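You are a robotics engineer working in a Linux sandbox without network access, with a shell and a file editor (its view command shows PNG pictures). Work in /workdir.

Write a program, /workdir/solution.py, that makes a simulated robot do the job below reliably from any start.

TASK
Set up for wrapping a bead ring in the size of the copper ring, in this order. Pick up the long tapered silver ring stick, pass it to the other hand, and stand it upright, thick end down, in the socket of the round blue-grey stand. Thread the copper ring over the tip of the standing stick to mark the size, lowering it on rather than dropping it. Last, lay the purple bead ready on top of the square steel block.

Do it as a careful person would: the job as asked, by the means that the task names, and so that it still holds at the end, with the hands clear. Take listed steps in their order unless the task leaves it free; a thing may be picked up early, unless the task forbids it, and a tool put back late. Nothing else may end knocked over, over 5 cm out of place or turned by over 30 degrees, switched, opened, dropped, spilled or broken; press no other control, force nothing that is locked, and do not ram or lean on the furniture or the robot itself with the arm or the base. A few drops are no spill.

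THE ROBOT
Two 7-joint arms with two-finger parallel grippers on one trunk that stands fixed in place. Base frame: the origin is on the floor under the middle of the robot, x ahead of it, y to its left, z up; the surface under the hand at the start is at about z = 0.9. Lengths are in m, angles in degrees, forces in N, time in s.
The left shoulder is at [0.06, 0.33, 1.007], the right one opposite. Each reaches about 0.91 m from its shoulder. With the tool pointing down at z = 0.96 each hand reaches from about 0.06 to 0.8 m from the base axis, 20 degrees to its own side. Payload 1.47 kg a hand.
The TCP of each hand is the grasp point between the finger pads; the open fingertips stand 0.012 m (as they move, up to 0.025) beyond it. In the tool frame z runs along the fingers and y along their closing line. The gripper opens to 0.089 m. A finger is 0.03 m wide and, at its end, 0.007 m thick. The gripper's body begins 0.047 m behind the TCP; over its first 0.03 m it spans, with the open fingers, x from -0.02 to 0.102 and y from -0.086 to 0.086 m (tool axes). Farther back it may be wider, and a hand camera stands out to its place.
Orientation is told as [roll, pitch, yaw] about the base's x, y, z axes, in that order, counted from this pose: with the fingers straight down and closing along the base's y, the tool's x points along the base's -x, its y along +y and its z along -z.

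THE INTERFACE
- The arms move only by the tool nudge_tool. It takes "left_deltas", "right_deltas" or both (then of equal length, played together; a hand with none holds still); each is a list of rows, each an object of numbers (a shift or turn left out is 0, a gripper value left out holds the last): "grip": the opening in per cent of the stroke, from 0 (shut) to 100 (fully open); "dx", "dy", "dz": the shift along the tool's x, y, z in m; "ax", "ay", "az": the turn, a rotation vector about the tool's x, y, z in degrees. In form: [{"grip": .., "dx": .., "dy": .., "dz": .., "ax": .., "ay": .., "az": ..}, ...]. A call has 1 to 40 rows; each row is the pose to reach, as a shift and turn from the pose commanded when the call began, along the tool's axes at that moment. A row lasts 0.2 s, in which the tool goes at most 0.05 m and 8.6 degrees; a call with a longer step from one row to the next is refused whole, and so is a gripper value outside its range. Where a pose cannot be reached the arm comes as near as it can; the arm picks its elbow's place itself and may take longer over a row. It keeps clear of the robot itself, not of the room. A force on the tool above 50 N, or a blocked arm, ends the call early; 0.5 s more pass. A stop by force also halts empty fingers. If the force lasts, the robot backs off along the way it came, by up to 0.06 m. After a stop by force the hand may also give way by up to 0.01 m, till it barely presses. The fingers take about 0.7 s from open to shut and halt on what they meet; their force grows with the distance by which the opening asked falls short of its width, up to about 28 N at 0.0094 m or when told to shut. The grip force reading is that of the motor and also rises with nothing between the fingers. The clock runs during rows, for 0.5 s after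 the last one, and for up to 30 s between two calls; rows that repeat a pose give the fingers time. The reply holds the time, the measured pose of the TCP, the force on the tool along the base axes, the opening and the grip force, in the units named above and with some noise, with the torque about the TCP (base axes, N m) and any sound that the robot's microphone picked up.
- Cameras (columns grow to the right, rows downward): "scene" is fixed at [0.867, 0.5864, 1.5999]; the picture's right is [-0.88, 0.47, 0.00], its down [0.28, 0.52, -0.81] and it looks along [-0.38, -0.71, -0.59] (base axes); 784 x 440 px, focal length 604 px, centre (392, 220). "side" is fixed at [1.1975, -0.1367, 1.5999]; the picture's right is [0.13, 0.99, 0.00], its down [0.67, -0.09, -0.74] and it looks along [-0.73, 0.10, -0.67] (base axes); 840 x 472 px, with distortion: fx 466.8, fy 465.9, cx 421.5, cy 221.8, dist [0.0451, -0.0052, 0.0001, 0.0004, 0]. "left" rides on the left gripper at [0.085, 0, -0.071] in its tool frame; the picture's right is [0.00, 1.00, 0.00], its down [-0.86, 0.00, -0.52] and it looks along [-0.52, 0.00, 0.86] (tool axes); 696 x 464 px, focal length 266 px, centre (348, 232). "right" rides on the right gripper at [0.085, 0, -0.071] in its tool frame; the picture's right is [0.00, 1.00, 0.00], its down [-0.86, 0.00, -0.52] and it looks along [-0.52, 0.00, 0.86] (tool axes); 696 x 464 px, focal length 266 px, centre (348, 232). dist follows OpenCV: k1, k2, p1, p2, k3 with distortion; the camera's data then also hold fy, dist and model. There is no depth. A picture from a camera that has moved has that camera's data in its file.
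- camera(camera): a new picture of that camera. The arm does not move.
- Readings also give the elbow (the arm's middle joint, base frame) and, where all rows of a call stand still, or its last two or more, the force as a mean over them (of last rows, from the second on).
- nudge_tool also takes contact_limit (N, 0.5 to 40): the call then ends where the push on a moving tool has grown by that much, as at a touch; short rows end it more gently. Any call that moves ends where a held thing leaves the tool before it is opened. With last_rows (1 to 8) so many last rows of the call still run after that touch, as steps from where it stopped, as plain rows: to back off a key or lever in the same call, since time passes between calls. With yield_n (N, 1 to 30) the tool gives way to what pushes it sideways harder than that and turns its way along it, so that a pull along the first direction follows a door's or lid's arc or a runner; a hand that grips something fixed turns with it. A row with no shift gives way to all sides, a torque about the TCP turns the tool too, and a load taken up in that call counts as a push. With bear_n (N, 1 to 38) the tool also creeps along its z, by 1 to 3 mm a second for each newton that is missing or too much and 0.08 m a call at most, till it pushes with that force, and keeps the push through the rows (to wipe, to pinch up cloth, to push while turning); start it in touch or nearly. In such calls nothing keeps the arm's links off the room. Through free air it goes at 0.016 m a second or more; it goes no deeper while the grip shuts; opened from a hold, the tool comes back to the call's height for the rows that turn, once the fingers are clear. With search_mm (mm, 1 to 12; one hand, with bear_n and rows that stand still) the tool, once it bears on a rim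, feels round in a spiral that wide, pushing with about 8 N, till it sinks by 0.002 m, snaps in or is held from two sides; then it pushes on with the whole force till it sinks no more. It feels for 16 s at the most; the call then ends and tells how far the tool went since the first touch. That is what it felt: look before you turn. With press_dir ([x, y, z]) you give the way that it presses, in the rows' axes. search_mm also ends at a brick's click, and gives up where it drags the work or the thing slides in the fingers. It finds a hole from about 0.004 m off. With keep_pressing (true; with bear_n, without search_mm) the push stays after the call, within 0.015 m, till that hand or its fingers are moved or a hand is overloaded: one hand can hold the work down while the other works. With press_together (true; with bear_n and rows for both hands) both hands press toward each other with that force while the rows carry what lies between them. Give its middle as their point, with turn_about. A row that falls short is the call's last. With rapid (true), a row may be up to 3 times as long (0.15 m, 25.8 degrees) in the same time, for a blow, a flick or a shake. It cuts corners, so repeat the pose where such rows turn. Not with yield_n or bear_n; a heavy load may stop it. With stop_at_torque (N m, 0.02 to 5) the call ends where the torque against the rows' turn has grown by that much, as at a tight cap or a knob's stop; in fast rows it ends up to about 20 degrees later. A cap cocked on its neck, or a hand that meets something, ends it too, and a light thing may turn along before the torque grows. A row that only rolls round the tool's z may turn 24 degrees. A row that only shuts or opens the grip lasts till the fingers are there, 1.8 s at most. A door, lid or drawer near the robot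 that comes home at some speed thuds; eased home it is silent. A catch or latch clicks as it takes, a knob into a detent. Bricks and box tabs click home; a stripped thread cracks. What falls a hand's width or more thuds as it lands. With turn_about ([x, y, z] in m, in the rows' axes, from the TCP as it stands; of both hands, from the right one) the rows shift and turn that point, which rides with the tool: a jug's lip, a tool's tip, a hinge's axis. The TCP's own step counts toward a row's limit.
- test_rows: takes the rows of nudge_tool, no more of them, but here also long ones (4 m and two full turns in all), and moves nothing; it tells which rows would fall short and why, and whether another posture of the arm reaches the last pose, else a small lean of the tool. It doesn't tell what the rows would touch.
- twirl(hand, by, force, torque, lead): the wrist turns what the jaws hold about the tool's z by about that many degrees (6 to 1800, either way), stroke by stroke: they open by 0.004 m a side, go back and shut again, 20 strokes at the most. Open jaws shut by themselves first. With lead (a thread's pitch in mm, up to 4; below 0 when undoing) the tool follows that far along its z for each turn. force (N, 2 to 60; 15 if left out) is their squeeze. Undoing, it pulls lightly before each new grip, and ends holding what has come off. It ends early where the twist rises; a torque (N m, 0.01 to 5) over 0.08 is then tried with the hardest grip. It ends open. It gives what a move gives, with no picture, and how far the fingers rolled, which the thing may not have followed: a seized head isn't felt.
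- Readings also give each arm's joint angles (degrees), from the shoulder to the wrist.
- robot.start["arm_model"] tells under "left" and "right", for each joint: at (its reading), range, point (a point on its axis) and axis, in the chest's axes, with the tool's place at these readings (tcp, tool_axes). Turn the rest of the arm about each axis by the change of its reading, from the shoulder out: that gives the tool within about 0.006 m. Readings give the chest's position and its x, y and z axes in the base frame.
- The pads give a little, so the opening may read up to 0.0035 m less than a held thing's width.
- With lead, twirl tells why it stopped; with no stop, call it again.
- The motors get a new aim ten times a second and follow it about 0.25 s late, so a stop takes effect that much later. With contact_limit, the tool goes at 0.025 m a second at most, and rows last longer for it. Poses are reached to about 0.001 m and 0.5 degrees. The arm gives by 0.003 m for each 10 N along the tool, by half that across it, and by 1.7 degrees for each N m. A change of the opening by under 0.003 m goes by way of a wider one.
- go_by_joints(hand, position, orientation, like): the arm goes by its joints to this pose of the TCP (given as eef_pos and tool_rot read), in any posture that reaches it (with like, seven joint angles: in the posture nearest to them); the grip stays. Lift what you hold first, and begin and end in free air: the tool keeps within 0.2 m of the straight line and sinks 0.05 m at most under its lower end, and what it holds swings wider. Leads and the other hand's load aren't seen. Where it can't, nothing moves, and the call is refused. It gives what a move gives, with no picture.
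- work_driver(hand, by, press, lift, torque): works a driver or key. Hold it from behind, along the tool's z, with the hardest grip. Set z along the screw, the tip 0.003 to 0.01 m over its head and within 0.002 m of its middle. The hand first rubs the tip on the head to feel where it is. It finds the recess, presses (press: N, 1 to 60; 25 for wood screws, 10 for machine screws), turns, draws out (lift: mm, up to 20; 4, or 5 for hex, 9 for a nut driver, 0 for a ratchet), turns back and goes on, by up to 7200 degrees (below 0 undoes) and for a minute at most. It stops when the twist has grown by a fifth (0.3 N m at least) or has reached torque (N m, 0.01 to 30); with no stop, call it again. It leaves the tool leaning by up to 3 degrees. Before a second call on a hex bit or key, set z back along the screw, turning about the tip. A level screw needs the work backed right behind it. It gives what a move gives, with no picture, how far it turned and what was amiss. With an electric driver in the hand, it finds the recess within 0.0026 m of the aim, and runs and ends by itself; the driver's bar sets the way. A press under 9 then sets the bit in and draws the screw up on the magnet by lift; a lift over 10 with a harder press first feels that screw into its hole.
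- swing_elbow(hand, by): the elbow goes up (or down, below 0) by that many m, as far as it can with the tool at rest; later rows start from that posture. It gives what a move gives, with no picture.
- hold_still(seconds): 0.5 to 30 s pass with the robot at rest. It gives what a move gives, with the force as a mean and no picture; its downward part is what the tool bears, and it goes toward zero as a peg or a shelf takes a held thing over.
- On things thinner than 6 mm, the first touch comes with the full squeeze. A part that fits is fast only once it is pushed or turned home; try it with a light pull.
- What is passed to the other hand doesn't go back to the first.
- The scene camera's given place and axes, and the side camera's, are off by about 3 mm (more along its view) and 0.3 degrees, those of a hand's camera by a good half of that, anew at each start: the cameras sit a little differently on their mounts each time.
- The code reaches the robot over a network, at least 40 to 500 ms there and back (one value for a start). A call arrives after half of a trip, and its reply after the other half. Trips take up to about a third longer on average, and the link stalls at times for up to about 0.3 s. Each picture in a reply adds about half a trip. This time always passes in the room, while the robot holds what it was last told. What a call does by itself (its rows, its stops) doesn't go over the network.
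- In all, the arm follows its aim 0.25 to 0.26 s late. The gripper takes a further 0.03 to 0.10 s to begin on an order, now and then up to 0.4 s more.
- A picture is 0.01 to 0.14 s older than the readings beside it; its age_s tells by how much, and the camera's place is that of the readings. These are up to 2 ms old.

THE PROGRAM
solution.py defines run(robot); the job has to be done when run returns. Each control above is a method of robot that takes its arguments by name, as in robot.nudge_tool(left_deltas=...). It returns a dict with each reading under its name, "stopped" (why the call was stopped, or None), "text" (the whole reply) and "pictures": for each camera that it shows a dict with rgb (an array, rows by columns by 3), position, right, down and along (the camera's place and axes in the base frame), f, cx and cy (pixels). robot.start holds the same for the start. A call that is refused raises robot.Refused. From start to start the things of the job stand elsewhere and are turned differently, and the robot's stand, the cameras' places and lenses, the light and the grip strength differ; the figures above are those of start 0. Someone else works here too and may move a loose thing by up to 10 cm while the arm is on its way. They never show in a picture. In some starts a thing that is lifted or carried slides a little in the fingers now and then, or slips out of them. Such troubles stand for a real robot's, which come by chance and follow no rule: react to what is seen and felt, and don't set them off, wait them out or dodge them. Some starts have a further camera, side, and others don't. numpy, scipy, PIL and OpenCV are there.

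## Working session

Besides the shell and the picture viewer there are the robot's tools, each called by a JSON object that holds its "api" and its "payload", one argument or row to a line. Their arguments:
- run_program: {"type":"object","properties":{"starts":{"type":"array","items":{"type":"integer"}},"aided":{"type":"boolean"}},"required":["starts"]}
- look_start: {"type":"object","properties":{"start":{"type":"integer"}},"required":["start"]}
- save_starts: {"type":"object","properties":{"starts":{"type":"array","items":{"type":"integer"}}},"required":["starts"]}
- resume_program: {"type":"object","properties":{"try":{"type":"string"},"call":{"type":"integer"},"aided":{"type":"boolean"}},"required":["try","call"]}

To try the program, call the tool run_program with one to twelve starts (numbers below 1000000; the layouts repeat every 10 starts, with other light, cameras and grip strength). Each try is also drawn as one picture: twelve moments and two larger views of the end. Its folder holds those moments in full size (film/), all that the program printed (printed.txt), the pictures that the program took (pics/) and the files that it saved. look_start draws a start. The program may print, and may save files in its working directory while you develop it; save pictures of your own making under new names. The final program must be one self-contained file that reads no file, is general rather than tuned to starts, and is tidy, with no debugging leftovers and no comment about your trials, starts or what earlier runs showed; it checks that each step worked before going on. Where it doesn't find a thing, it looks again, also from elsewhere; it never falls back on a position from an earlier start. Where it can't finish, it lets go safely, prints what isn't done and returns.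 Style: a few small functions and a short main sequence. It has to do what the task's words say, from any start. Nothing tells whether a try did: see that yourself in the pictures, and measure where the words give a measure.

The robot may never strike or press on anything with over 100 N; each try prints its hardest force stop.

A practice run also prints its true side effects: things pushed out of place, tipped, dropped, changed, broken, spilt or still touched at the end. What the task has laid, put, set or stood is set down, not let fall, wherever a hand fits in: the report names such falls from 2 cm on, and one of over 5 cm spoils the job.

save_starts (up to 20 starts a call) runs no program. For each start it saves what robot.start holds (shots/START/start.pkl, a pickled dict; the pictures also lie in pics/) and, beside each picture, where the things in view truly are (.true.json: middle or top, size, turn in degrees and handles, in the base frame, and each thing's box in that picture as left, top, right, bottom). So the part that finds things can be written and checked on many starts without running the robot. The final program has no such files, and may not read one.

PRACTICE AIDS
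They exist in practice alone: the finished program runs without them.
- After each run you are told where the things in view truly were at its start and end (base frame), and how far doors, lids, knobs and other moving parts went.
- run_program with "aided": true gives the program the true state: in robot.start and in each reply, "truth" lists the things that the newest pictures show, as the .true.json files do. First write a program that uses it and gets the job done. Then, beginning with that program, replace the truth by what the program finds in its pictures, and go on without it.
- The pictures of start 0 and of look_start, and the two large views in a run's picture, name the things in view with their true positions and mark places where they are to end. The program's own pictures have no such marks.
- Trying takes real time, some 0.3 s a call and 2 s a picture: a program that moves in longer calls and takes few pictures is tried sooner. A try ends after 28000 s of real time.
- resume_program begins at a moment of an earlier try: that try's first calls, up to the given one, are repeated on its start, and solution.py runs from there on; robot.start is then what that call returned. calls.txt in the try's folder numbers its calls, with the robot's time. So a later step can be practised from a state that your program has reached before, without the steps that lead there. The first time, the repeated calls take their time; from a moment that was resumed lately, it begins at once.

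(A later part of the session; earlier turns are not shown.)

{"api": "run_program", "payload": {
  "starts": [40,41,42,43,44,45,46,47,48,49],
  "aided": true
}}

```text
start 40: the program ran to its end; ended at 385 s after 172 calls; force stops 0; side effects: none; picture: runs/020_start40/film.png
truly, at the start (base frame, m): ring stick middle [0.737, -0.086, 0.91], turned 90.0 degrees; ring stick stand socket top [0.35, 0.08, 0.912], turned -90.0 degrees; copper ring middle [0.362, 0.162, 0.903], turned -112.0 degrees; amethyst bead middle [0.206, -0.213, 0.903], turned -151.0 degrees; steel bench block top [0.586, -0.002, 0.919], turned 5.0 degrees; jade bead middle [0.42, -0.17, 0.903], turned -90.0 degrees; ring stick stand middle [0.35, 0.08, 0.93], turned -90.0 degrees; steel bench block middle [0.586, -0.002, 0.909], turned 13.0 degrees
truly, at the end (base frame, m): ring stick middle [0.352, 0.078, 1.057], turned -83.0 degrees; ring stick stand socket top [0.352, 0.078, 0.912], turned -89.0 degrees; copper ring middle [0.352, 0.078, 1.068], turned -110.0 degrees; amethyst bead middle [0.589, 0.005, 0.922], turned 165.0 degrees; steel bench block top [0.586, -0.002, 0.919], turned 5.0 degrees
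truly, parts that move: green ring box lid turns from 0 (shut) to 95 (open) degrees: -0 at the start, -0 to -0 on the way, -0 at the end; wire nippers handle turns from 20 (shut) to 0 (open) degrees: 20 at the start, 20 to 20 on the way, 20 at the end; chain-nose pliers handle turns from 34 (shut) to 0 (open) degrees: 34 at the start, 34 to 34 on the way, 34 at the end
["['stale']", '59:the stand is no longer where it was', '65:the right arm has no room or reach', '149:the right arm has no room or reach', '155:the left arm has no room or reach', '158:the left arm has no room or reach']

start 41: the program ran to its end; ended at 389 s after 171 calls; force stops 0; side effects: none; picture: runs/020_start41/film.png
truly, at the start (base frame, m): ring stick middle [0.787, -0.236, 0.91], turned 90.0 degrees; ring stick stand socket top [0.4, -0.07, 0.912], turned -90.0 degrees; copper ring middle [0.454, 0.058, 0.903], turned 124.0 degrees; amethyst bead middle [0.417, -0.375, 0.903], turned -11.0 degrees; steel bench block top [0.711, -0.11, 0.919], turned -77.0 degrees; ring stick stand middle [0.4, -0.07, 0.93], turned -90.0 degrees; jade bead middle [0.47, -0.32, 0.903], turned -90.0 degrees
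truly, at the end (base frame, m): ring stick middle [0.401, -0.07, 1.057], turned -82.0 degrees; ring stick stand socket top [0.401, -0.07, 0.912], turned -89.0 degrees; copper ring middle [0.4, -0.071, 1.067], turned -101.0 degrees; amethyst bead middle [0.712, -0.112, 0.922], turned -130.0 degrees; steel bench block top [0.711, -0.11, 0.919], turned -77.0 degrees
truly, parts that move: green ring box lid turns from 0 (shut) to 95 (open) degrees: -0 at the start, -0 to -0 on the way, -0 at the end; wire nippers handle turns from 20 (shut) to 0 (open) degrees: 20 at the start, 20 to 20 on the way, 20 at the end; chain-nose pliers handle turns from 34 (shut) to 0 (open) degrees: 34 at the start, 34 to 34 on the way, 34 at the end; rings drawer slides from 0 (shut) to 340 (open) mm: 0 at the start, 0 to 0 on the way, 0 at the end
["['stale']", '60:the stand is no longer where it was', '66:the right arm has no room or reach', '148:the right arm has no room or reach', '154:the left arm has no room or reach', '157:the left arm has no room or reach']

start 42: the program ran to its end; ended at 417 s after 173 calls; force stops 0; side effects: none; picture: runs/020_start42/film.png
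truly, at the start (base frame, m): ring stick middle [0.737, -0.086, 0.91], turned 90.0 degrees; ring stick stand socket top [0.35, 0.08, 0.912], turned -90.0 degrees; copper ring middle [0.289, 0.252, 0.903], turned 166.0 degrees; amethyst bead middle [0.272, -0.245, 0.903], turned 155.0 degrees; steel bench block top [0.534, -0.078, 0.919], turned -40.0 degrees; ring stick stand middle [0.35, 0.08, 0.93], turned -90.0 degrees; jade bead middle [0.42, -0.17, 0.903], turned -90.0 degrees; steel bench block middle [0.534, -0.078, 0.909], turned -32.0 degrees
truly, at the end (base frame, m): ring stick middle [0.351, 0.08, 1.057], turned -82.0 degrees; ring stick stand socket top [0.351, 0.08, 0.912], turned -90.0 degrees; copper ring middle [0.351, 0.08, 1.066], turned -105.0 degrees; amethyst bead middle [0.534, -0.076, 0.922], turned 156.0 degrees; steel bench block top [0.534, -0.078, 0.919], turned -40.0 degrees
truly, parts that move: green ring box lid turns from 0 (shut) to 95 (open) degrees: -0 at the start, -0 to -0 on the way, -0 at the end; wire nippers handle turns from 20 (shut) to 0 (open) degrees: 20 at the start, 20 to 20 on the way, 20 at the end; chain-nose pliers handle turns from 34 (shut) to 0 (open) degrees: 34 at the start, 34 to 34 on the way, 34 at the end; rings drawer slides from 0 (shut) to 340 (open) mm: 0 at the start, 0 to 0 on the way, 0 at the end
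["['stale']", '58:the stand is no longer where it was', '66:the right arm has no room or reach', '146:the right arm has no room or reach', '151:the left arm has no room or reach', '154:the left arm has no room or reach']

start 43: the program ran to its end; ended at 365 s after 158 calls; force stops 0; side effects: none; picture: runs/020_start43/film.png
truly, at the start (base frame, m): ring stick middle [0.787, 0.264, 0.91], turned 90.0 degrees; ring stick stand socket top [0.4, 0.43, 0.912], turned -90.0 degrees; copper ring middle [0.477, 0.375, 0.903], turned 62.0 degrees; amethyst bead middle [0.439, 0.223, 0.903], turned 49.0 degrees; steel bench block top [0.612, 0.072, 0.919], turned -132.0 degrees; ring stick stand middle [0.4, 0.43, 0.93], turned -90.0 degrees; jade bead middle [0.47, 0.18, 0.903], turned -90.0 degrees; steel bench block middle [0.612, 0.072, 0.909], turned -124.0 degrees; stone bead middle [0.808, 0.428, 0.903], turned -94.0 degrees
truly, at the end (base frame, m): ring stick middle [0.401, 0.43, 1.057], turned -100.0 degrees; ring stick stand socket top [0.401, 0.43, 0.912], turned -90.0 degrees; copper ring middle [0.401, 0.43, 1.068], turned -162.0 degrees; amethyst bead middle [0.607, 0.08, 0.922], turned 43.0 degrees; steel bench block top [0.612, 0.072, 0.919], turned -132.0 degrees; ring stick stand middle [0.401, 0.43, 0.93], turned -90.0 degrees
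truly, parts that move: chain-nose pliers handle turns from 34 (shut) to 0 (open) degrees: 34 at the start, 34 to 34 on the way, 34 at the end; wire nippers handle turns from 20 (shut) to 0 (open) degrees: 20 at the start, 20 to 20 on the way, 20 at the end
["['stale']", '50:the right arm has no room or reach', '56:the left arm has no room or reach', '59:the left arm has no room or reach', '134:the left arm has no room or reach', '137:the right arm has no room or reach', '140:the right arm has no room or reach']

start 44: the program ran to its end; ended at 352 s after 157 calls; force stops 0; side effects: none; picture: runs/020_start44/film.png
truly, at the start (base frame, m): ring stick middle [0.787, -0.136, 0.91], turned 90.0 degrees; ring stick stand socket top [0.4, 0.03, 0.912], turned -90.0 degrees; copper ring middle [0.29, 0.192, 0.903], turned 49.0 degrees; amethyst bead middle [0.486, 0.036, 0.903], turned -116.0 degrees; steel bench block top [0.52, -0.04, 0.919], turned 98.0 degrees; ring stick stand middle [0.4, 0.03, 0.93], turned -90.0 degrees; jade bead middle [0.47, -0.22, 0.903], turned -90.0 degrees; steel bench block middle [0.52, -0.04, 0.909], turned 106.0 degrees
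truly, at the end (base frame, m): ring stick middle [0.401, 0.03, 1.057], turned -67.0 degrees; ring stick stand socket top [0.401, 0.03, 0.912], turned -90.0 degrees; copper ring middle [0.401, 0.03, 1.067], turned 139.0 degrees; amethyst bead middle [0.52, -0.039, 0.922], turned -129.0 degrees; steel bench block top [0.52, -0.04, 0.919], turned 98.0 degrees
truly, parts that move: green ring box lid turns from 0 (shut) to 95 (open) degrees: -0 at the start, -0 to -0 on the way, -0 at the end; wire nippers handle turns from 20 (shut) to 0 (open) degrees: 20 at the start, 20 to 20 on the way, 20 at the end; chain-nose pliers handle turns from 34 (shut) to 0 (open) degrees: 34 at the start, 34 to 34 on the way, 34 at the end
["['giver:1']", '34:the ring stick slipped out of the fingers']

start 45: the program ran to its end; ended at 404 s after 167 calls; force stops 0; side effects: none; picture: runs/020_start45/film.png
truly, at the start (base frame, m): ring stick middle [0.737, -0.086, 0.91], turned 90.0 degrees; ring stick stand socket top [0.35, 0.08, 0.912], turned -90.0 degrees; copper ring middle [0.305, 0.24, 0.903], turned -123.0 degrees; amethyst bead middle [0.202, -0.151, 0.903], turned -113.0 degrees; steel bench block top [0.619, 0.124, 0.919], turned 119.0 degrees; ring stick stand middle [0.35, 0.08, 0.93], turned -90.0 degrees; jade bead middle [0.42, -0.17, 0.903], turned -90.0 degrees; steel bench block middle [0.619, 0.124, 0.909], turned 127.0 degrees
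truly, at the end (base frame, m): ring stick middle [0.349, 0.079, 1.057], turned -59.0 degrees; ring stick stand socket top [0.349, 0.079, 0.912], turned -89.0 degrees; copper ring middle [0.349, 0.079, 1.068], turned -63.0 degrees; amethyst bead middle [0.628, 0.126, 0.922], turned -68.0 degrees; steel bench block top [0.619, 0.124, 0.919], turned 120.0 degrees
truly, parts that move: green ring box lid turns from 0 (shut) to 95 (open) degrees: -0 at the start, -0 to -0 on the way, -0 at the end; wire nippers handle turns from 20 (shut) to 0 (open) degrees: 20 at the start, 20 to 20 on the way, 20 at the end; chain-nose pliers handle turns from 34 (shut) to 0 (open) degrees: 34 at the start, 34 to 34 on the way, 34 at the end
["['giver:3']", '36:the ring stick slipped out of the fingers']

start 46: the program ran to its end; ended at 324 s after 138 calls; force stops 0; side effects: stick stand was pushed out of place; picture: runs/020_start46/film.png
truly, at the start (base frame, m): ring stick middle [0.737, -0.086, 0.91], turned 90.0 degrees; ring stick stand socket top [0.35, 0.08, 0.912], turned -90.0 degrees; copper ring middle [0.4, 0.234, 0.903], turned -14.0 degrees; amethyst bead middle [0.263, 0.05, 0.903], turned 36.0 degrees; steel bench block top [0.496, -0.239, 0.919], turned -51.0 degrees; jade bead middle [0.42, -0.17, 0.903], turned -90.0 degrees; ring stick stand middle [0.35, 0.08, 0.93], turned -90.0 degrees; steel bench block middle [0.496, -0.239, 0.909], turned -43.0 degrees
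truly, at the end (base frame, m): ring stick middle [0.45, -0.036, 0.91], turned -14.0 degrees; ring stick stand socket top [0.29, 0.021, 0.912], turned -98.0 degrees; copper ring middle [0.4, 0.234, 0.903], turned -14.0 degrees; amethyst bead middle [0.248, 0.049, 0.903], turned 32.0 degrees; steel bench block top [0.496, -0.239, 0.919], turned -51.0 degrees
truly, parts that move: green ring box lid turns from 0 (shut) to 95 (open) degrees: -0 at the start, -0 to -0 on the way, -0 at the end; wire nippers handle turns from 20 (shut) to 0 (open) degrees: 20 at the start, 20 to 20 on the way, 20 at the end; chain-nose pliers handle turns from 34 (shut) to 0 (open) degrees: 34 at the start, 34 to 34 on the way, 34 at the end
["['taker:1']", '56:the stand is no longer where it was', '61:the right arm has no room or reach', '63:the right arm has no room or reach', '73:the stand is no longer where it was', '78:the right arm has no room or reach', '80:the right arm has no room or reach', '90:the stand is no longer where it was', '95:the right arm has no room or reach', '97:the right arm has no room or reach', '107:the stand is no longer where it was', '112:the right arm has no room or reach', '115:the right arm has no room or reach', '125:the stand is no longer where it was']

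start 47: the program ran to its end; ended at 386 s after 155 calls; force stops 0; side effects: none; picture: runs/020_start47/film.png
truly, at the start (base frame, m): ring stick middle [0.787, -0.236, 0.91], turned 90.0 degrees; ring stick stand socket top [0.4, -0.07, 0.912], turned -90.0 degrees; copper ring middle [0.259, -0.099, 0.903], turned 152.0 degrees; amethyst bead middle [0.369, -0.165, 0.903], turned 146.0 degrees; steel bench block top [0.581, -0.174, 0.919], turned -163.0 degrees; ring stick stand middle [0.4, -0.07, 0.93], turned -90.0 degrees; jade bead middle [0.47, -0.32, 0.903], turned -90.0 degrees; steel bench block middle [0.581, -0.174, 0.909], turned -155.0 degrees
truly, at the end (base frame, m): ring stick middle [0.401, -0.07, 1.057], turned -83.0 degrees; ring stick stand socket top [0.401, -0.07, 0.912], turned -90.0 degrees; copper ring middle [0.401, -0.07, 1.066], turned -46.0 degrees; amethyst bead middle [0.572, -0.176, 0.922], turned 111.0 degrees; steel bench block top [0.581, -0.174, 0.919], turned -163.0 degrees
truly, parts that move: green ring box lid turns from 0 (shut) to 95 (open) degrees: -0 at the start, -0 to -0 on the way, -0 at the end; wire nippers handle turns from 20 (shut) to 0 (open) degrees: 20 at the start, 20 to 20 on the way, 20 at the end; chain-nose pliers handle turns from 34 (shut) to 0 (open) degrees: 34 at the start, 34 to 34 on the way, 34 at the end
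["['taker:2', 'bead:1']", '110:the purple bead slipped out of the fingers']

start 48: the program ran to its end; ended at 735 s after 258 calls; force stops 0; side effects: none; picture: runs/020_start48/film.png
truly, at the start (base frame, m): ring stick middle [0.737, -0.086, 0.91], turned 90.0 degrees; ring stick stand socket top [0.35, 0.08, 0.912], turned -90.0 degrees; copper ring middle [0.378, 0.192, 0.903], turned 155.0 degrees; amethyst bead middle [0.212, -0.161, 0.903], turned 116.0 degrees; steel bench block top [0.493, -0.223, 0.919], turned -33.0 degrees; jade bead middle [0.42, -0.17, 0.903], turned -90.0 degrees; ring stick stand middle [0.35, 0.08, 0.93], turned -90.0 degrees; steel bench block middle [0.493, -0.223, 0.909], turned -25.0 degrees
truly, at the end (base frame, m): ring stick middle [0.348, 0.082, 1.057], turned 14.0 degrees; ring stick stand socket top [0.348, 0.082, 0.912], turned -90.0 degrees; copper ring middle [0.348, 0.081, 1.067], turned -141.0 degrees; amethyst bead middle [0.533, -0.186, 0.903], turned 23.0 degrees; steel bench block top [0.493, -0.223, 0.919], turned -33.0 degrees
truly, parts that move: green ring box lid turns from 0 (shut) to 95 (open) degrees: -0 at the start, -0 to -0 on the way, -0 at the end; wire nippers handle turns from 20 (shut) to 0 (open) degrees: 20 at the start, 20 to 20 on the way, 20 at the end; chain-nose pliers handle turns from 34 (shut) to 0 (open) degrees: 34 at the start, 34 to 34 on the way, 34 at the end
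["['ring:1', 'bead:2']", '78:the copper ring slipped out of the fingers', '146:the purple bead slipped out of the fingers', '173:the left arm has no room or reach', '200:the left arm has no room or reach', '227:the left arm has no room or reach', '253:the left arm has no room or reach']

start 49: the program ran to its end; ended at 648 s after 318 calls; force stops 0; side effects: copper ring was dropped, not set down; picture: runs/020_start49/film.png
truly, at the start (base frame, m): ring stick middle [0.787, -0.236, 0.91], turned 90.0 degrees; ring stick stand socket top [0.4, -0.07, 0.912], turned -90.0 degrees; copper ring middle [0.41, 0.218, 0.903], turned -128.0 degrees; amethyst bead middle [0.442, -0.434, 0.903], turned -145.0 degrees; steel bench block top [0.504, -0.067, 0.919], turned -2.0 degrees; ring stick stand middle [0.4, -0.07, 0.93], turned -90.0 degrees; jade bead middle [0.47, -0.32, 0.903], turned -90.0 degrees; steel bench block middle [0.504, -0.067, 0.909], turned 6.0 degrees
truly, at the end (base frame, m): ring stick middle [0.402, -0.07, 1.057], turned -83.0 degrees; ring stick stand socket top [0.402, -0.07, 0.912], turned -90.0 degrees; copper ring middle [0.395, -0.035, 0.915], turned 29.0 degrees; amethyst bead middle [0.442, -0.434, 0.903], turned -145.0 degrees; steel bench block top [0.504, -0.067, 0.919], turned -2.0 degrees
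truly, parts that move: green ring box lid turns from 0 (shut) to 95 (open) degrees: -0 at the start, -0 to -0 on the way, -0 at the end; wire nippers handle turns from 20 (shut) to 0 (open) degrees: 20 at the start, 20 to 20 on the way, 20 at the end; chain-nose pliers handle turns from 34 (shut) to 0 (open) degrees: 34 at the start, 34 to 34 on the way, 34 at the end
["['ring:3']", '85:the copper ring slipped out of the fingers', '141:the copper ring is nowhere to be seen', '196:the copper ring is nowhere to be seen', '253:the copper ring is nowhere to be seen', '309:the copper ring is nowhere to be seen']
```

```bash
cd /workdir/dev; ls; cat build.sh; wc -l p_*.py; cat p_0head.py p_1see.py
```

```text
a.png
armmodel.py
b.png
build.sh
c.png
cal.py
d.png
g1.png
g5.png
g8.png
geo.py
kin.py
lg
mont.py
moved.py
o1.txt
off.py
off2.py
off3.py
old
p1.py
p2.py
p3.py
p4.py
p5.py
p6.py
p_0head.py
p_1see.py
p_1top.py
p_2arm.py
p_3bench.py
p_4job.py
probe_lib.py
q_see.py
stats.py
sub.py
t_bench.py
t_debug.py
truthlay.py
v1.py
v2.py
v3.py
v4.py
v5.py
v6.py
v7.py
v8.py
v9.py
x_fault.py
x_peck.py
x_tilt.py
#!/bin/sh
cd /workdir/dev
if [ "$1" = final ]; then cat p_0head.py p_1see.py p_1top.py p_2arm.py p_3bench.py p_4job.py > ../solution.py
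else cat p_0head.py p_1see.py p_1top.py p_2arm.py p_3bench.py p_4job.py t_debug.py $1 > ../solution.py; fi
python3 -c "exec(open('../solution.py').read())"; wc -l ../solution.py
   65 p_0head.py
  155 p_1see.py
  112 p_1top.py
  268 p_2arm.py
  129 p_3bench.py
  309 p_4job.py
 1038 total
"""Stand the ring stick in its socket, thread the copper ring on it and lay the purple bead on the steel block."""
from contextlib import suppress
from dataclasses import dataclass
from itertools import product

import cv2
import numpy as np
from scipy.spatial.transform import Rotation

# Sizes in m.  Places along the stick are counted from its thick end, its foot.
TABLE = 0.9
STICK_LENGTH, BAND_AT, THICK_R, TIP_R = 0.29, 0.069, 0.0125, 0.0055
STAND_R, STAND_FOOT, STAND_TOP, TUBE_R, SOCKET_R = 0.045, 0.012, 0.06, 0.02, 0.0135
RING_R, RING_BORE_R, RING_HEIGHT = 0.0115, 0.0098, 0.006
BEAD_LENGTH, BEAD_WIDTH, BEAD_HEIGHT = 0.015, 0.011, 0.006
BLOCK_SIDE, BLOCK_TOP = 0.062, 0.019
STROKE, FINGERTIP, FINGER_HALF_WIDTH = 0.089, 0.025, 0.015
TIP_HEIGHT = STAND_FOOT + STICK_LENGTH
SEAT_HEIGHT = STAND_FOOT + np.interp(RING_BORE_R, [TIP_R, THICK_R], [STICK_LENGTH, BAND_AT])    # where the ring comes to rest

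PICK_AT, TAKE_AT, BALANCE_AT = 0.135, 0.085, 0.11     # grips on the stick: first hand, second hand, second hand from the table
RING_LEAN = 44                                        # at this lean the gripper's body passes beside the stick
HOVER, TRIES = 0.06, 5

# In tool axes: the hand camera's place, its right, down and viewing directions, and straight edges of an open finger.
CAMERA_AT = np.array([0.085, 0.0, -0.071])
CAMERA_AXES = np.array([[0.0, 1.0, 0.0], [-0.8559, 0.0, -0.5171], [-0.5171, 0.0, 0.8559]])
FINGER_EDGES = np.array([[[0.016, 0.0071, 0.0007], [0.016, 0.0071, 0.0077]],
                         [[0.016, 0.006, 0.0092], [0.016, 0.003, 0.0092]],
                         [[0.01, 0.0, 0.0099], [-0.01, 0.0, 0.0099]],
                         [[-0.014, 0.0, 0.0047], [-0.014, 0.0, -0.0143]]])

UP = np.array([0.0, 0.0, 1.0])
FINGERS_DOWN = np.diag([-1.0, 1.0, -1.0])
WORK_MIDDLE, WORK_REACH = np.array([0.55, 0.0, TABLE]), (0.42, 0.68)    # the part of the table that the hands reach
RNG = np.random.default_rng(0)


class Setback(Exception):
    """A step has not worked and may be tried again."""


def unit(v):
    return v / np.linalg.norm(v, axis=-1, keepdims=True)


def level(azimuth):
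    """Level unit vectors at these azimuths (degrees)."""
    a = np.radians(azimuth)
    return np.stack([np.cos(a), np.sin(a), np.zeros_like(a)], -1)


def azimuth_of(v):
    return np.degrees(np.arctan2(v[1], v[0]))


def tool_axes(azimuth, lean):
    """Tool axes with the fingers leaning toward azimuth and the camera under them; lean < 0 leans them the other way."""
    return Rotation.from_euler("yz", [-lean, azimuth], degrees=True).as_matrix() @ FINGERS_DOWN


def stick_radius(s):
    return np.interp(s, [BAND_AT, STICK_LENGTH], [THICK_R, TIP_R])


# ---------------------------------------------------------------- pictures

class Picture:
    """A picture with its camera, for looking up what is seen at points of the base frame."""

    def __init__(self, data, robot_spheres):
        self.rgb = cv2.GaussianBlur(data["rgb"].astype(np.float32), (0, 0), 0.6)
        self.eye = np.array(data["position"], float)
        self.axes = unit(np.array([data["right"], data["down"], data["along"]], float))
        self.focal = np.array([data["f"], data.get("fy", data["f"])])
        self.centre = np.array([data["cx"], data["cy"]]) - 0.5
        self.k1, self.k2 = data.get("dist", (0.0, 0.0))[:2]
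        self.free = self.not_hidden_by(*robot_spheres)
        red, green, blue = np.moveaxis(np.log(self.rgb + 12), -1, 0)
        tint = np.dstack([green, red - green, blue - green])
        wooden = (self.free > 0) & (red > green - 0.05) & (green > blue + 0.2)
        self.tint = tint - np.median(tint[wooden] if wooden.any() else tint[0], 0)    # lighter, redder, bluer than the table

    def not_hidden_by(self, centres, radii):
        """An image that is 0 where these spheres or a gripper's rim may be in view, and 1 elsewhere."""
        height, width = self.rgb.shape[:2]
        xy = (np.dstack(np.meshgrid(np.arange(1.5, width, 4), np.arange(1.5, height, 4))) - self.centre) / self.focal
        rays = unit(np.dstack([xy, np.ones(xy.shape[:2])])) @ self.axes
        squares = np.sum((centres - self.eye) ** 2, 1) - radii ** 2
        hidden = np.any(rays @ (centres - self.eye)[squares > 0].T > np.sqrt(squares[squares > 0]), -1) | (xy[..., 1] > 0.71)
        return cv2.resize(cv2.erode(np.float32(~hidden), None), (width, height), interpolation=cv2.INTER_NEAREST)

    def pixels(self, points):
        seen = (points - self.eye) @ self.axes.T
        xy = seen[..., :2] / np.maximum(seen[..., 2:], 1e-3)
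        r2 = np.minimum(np.sum(xy ** 2, -1, keepdims=True), 4.0)
        return xy * (1 + self.k1 * r2 + self.k2 * r2 ** 2) * self.focal + self.centre

    def sample(self, image, uv):
        """The image's values at these pixels; beyond its border they are 0."""
        flat = np.clip(uv, -9, 9999).reshape(-1, uv.shape[-2], 2).astype(np.float32)
        return cv2.remap(image, flat, None, cv2.INTER_LINEAR).reshape(uv.shape[:-1] + image.shape[2:])

    def across(self, image, curves, offsets):
        """The image's values at these offsets in pixels to the right of the curves (..., points, 3)."""
        uv = self.pixels(curves)
        normal = unit(np.gradient(uv, axis=-2) + 1e-9)[..., ::-1] * [-1, 1]
        inside = np.all((uv > 3) & (uv < np.array(image.shape[1::-1]) - 4), -1)
        inside = inside[..., None] if image.ndim == 3 else inside
        return [self.sample(image, uv + offset * normal) * inside for offset in offsets]


def search(score, guess, spread, rounds=14, count=300):
    """The values that score best near a guess, and their score; score(rows, reach) blurs over reach pixels."""
    mean, cover = np.array(guess, float), np.diag(np.square(spread))
    for reach in np.linspace(2.5, 1.0, rounds):
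        rows = RNG.multivariate_normal(mean, cover, count)
        best = rows[np.argsort(score(rows, reach))[-count // 8:]]
        mean, cover = best.mean(0), 0.75 * np.cov(best.T) + 0.25 * cover
    return mean, float(score(mean[None], 1.0)[0])


def circle(centres, radius, angles, u=level(0.0), v=level(90.0)):
    """Points at these angles (radians) on circles in the planes of u and v."""
    angles = angles[..., None]
    return centres[..., None, :] + radius * (np.cos(angles) * u[..., None, :] + np.sin(angles) * v[..., None, :])


def camera_shift(picture, R, width):
    """How far a hand camera sits from its stated place, in tool axes, judged by where its open fingers appear."""
    edges = FINGER_EDGES + [0, width / 2, 0]
    edges = np.concatenate([edges, edges[:, ::-1] * [1, -1, 1]])
    curves = picture.eye + (np.linspace(edges[:, 0], edges[:, 1], 8, axis=1) - CAMERA_AT) @ R.T
    grey = picture.rgb.mean(-1)

    def score(shifts, reach):
        inside, outside = picture.across(grey, curves - (shifts @ R.T)[:, None, None], (-reach, reach))
        return np.mean(outside - inside, (1, 2))

    return search(score, np.zeros(3), [0.002] * 3)[0]


def facing(picture, origin, axis):
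    """Unit vectors across each axis, toward the camera and to the side, and the camera's distance from the axis."""
    toward = picture.eye - origin
    toward -= axis * np.sum(toward * axis, -1, keepdims=True)
    return unit(toward), np.cross(axis, unit(toward)), np.linalg.norm(toward, axis=-1)


def stand_score(picture, foot, axis, reach):
    """How much darker a picture is inside the outlines of stands at these places: their foot, tube and socket."""
    u, v, distance = facing(picture, foot, axis)
    half, chamfer = np.linspace(-1.35, 1.35, 24), 0.0018
    arcs = [circle(foot + height * axis, radius, half + turn, u, v) for height, radius, turn in (
        (chamfer, STAND_R, 0), (STAND_FOOT - chamfer, STAND_R, np.pi), (STAND_TOP, SOCKET_R, 0), (STAND_TOP, SOCKET_R, np.pi))]
    edges = circle(foot, TUBE_R, np.arccos(TUBE_R / np.maximum(distance, TUBE_R))[:, None] * [1, -1], u, v)
    rise = np.linspace(0.5, 0.95, 24)[:, None] * STAND_TOP * UP
    curves = np.stack(arcs + [edges[:, :1] + rise, edges[:, 1:] + rise[::-1]], 1)
    inside, outside = picture.across(np.sqrt(picture.rgb[..., 1]), curves, (-reach, reach))
    return np.mean(np.tanh((outside - inside) / 2), (1, 2))


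def stick_score(picture, foot, axis, reach):
    """How well sticks with these feet and axes fit a picture: their sides, their ends and their black band."""
    u, v, distance = facing(picture, foot, axis)
    rim = lambda s, angles: circle(foot + s * axis, stick_radius(s), angles, u, v)
    front = np.linspace(-1.25, 1.25, 12)

    def outline(curves):
        inner, outer, beyond = picture.across(picture.rgb, curves, (-reach, reach, 3 * reach))
        step = lambda a, b: np.linalg.norm((a - b).reshape(len(foot), -1, 4, 3).mean(2), axis=-1)
        edge = step(inner, outer)
        return np.mean((edge - 0.7 * step(outer, beyond)) / (edge + 12), 1)

    s = np.linspace(0.002, STICK_LENGTH - 0.002, 64)[:, None]
    lean = THICK_R / distance[:, None, None]
    middle = foot[:, None] + s * axis[:, None] + stick_radius(s) * lean * u[:, None]
    aside = stick_radius(s) * np.sqrt(1 - np.minimum(lean, 0.9) ** 2) * v[:, None]
    sides = outline(np.stack([middle + aside, (middle - aside)[:, ::-1]], 1))
    below, band, above = (picture.sample(picture.rgb, picture.pixels(rim(BAND_AT + d, front))).mean(-1)
                          for d in (-0.0045, 0, 0.0045))
    dark = np.mean((np.minimum(below, above) - band) / (np.minimum(below, above) + band + 30), 1)
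    return 2 * sides + 0.7 * outline(rim(0.0, front)) + 0.3 * outline(rim(STICK_LENGTH, -front)) + dark


def ring_score(picture, centre, axis, reach):
    """How much redder a picture is inside the outlines of rings with these centres and axes than outside."""
    axis = axis * np.sign(np.sum((picture.eye - centre) * axis, -1, keepdims=True))
    u, v, _ = facing(picture, centre, axis)
    half, rise = np.linspace(-1.5, 1.5, 16), 0.4 * RING_HEIGHT * axis
    near, far = circle(centre - rise, RING_R, half, u, v), circle(centre + rise, RING_R, np.pi + half, u, v)
    curves = np.stack([near, np.linspace(near[:, -1], far[:, 0], 16, axis=1),
                       far, np.linspace(far[:, -1], near[:, 0], 16, axis=1)], 1)
    inside, outside = np.clip(picture.across(picture.tint[..., 1].copy(), curves, (-reach, reach)), 0, 0.5)
    return np.mean(inside - outside, 2) @ [1.4, 0.6, 1.4, 0.6]


def fit_pose(match, pictures, origin, axis, pivot, spread):
    """The origin, axis and quality that match best near a guess.

    spread holds five vectors: how far the point at pivot on the axis may be off (along the axis first), and the axis.
    """
    spread = np.array(spread)

    def poses(rows):
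        axes = unit(axis + rows[:, 3:] @ spread[3:])
        return origin + pivot * (axis - axes) + rows[:, :3] @ spread[:3], axes

    def score(rows, reach):
        return np.mean([match(picture, *poses(rows), reach) for picture in pictures], 0) - 0.003 * np.sum(rows ** 2, 1)

    def attempt():
        rows = search(score, np.zeros(5), np.ones(5), 10)[0] + np.linspace(-4, 4, 81)[:, None] * np.eye(5)[0]
        return search(score, rows[np.argmax(score(rows, 1.5))], [0.15, 0.4, 0.4, 0.4, 0.4], 12)

    best, quality = max((attempt() for _ in range(3)), key=lambda found: found[1])
    (origin,), (axis,) = poses(best[None])
    return origin, axis, quality
```

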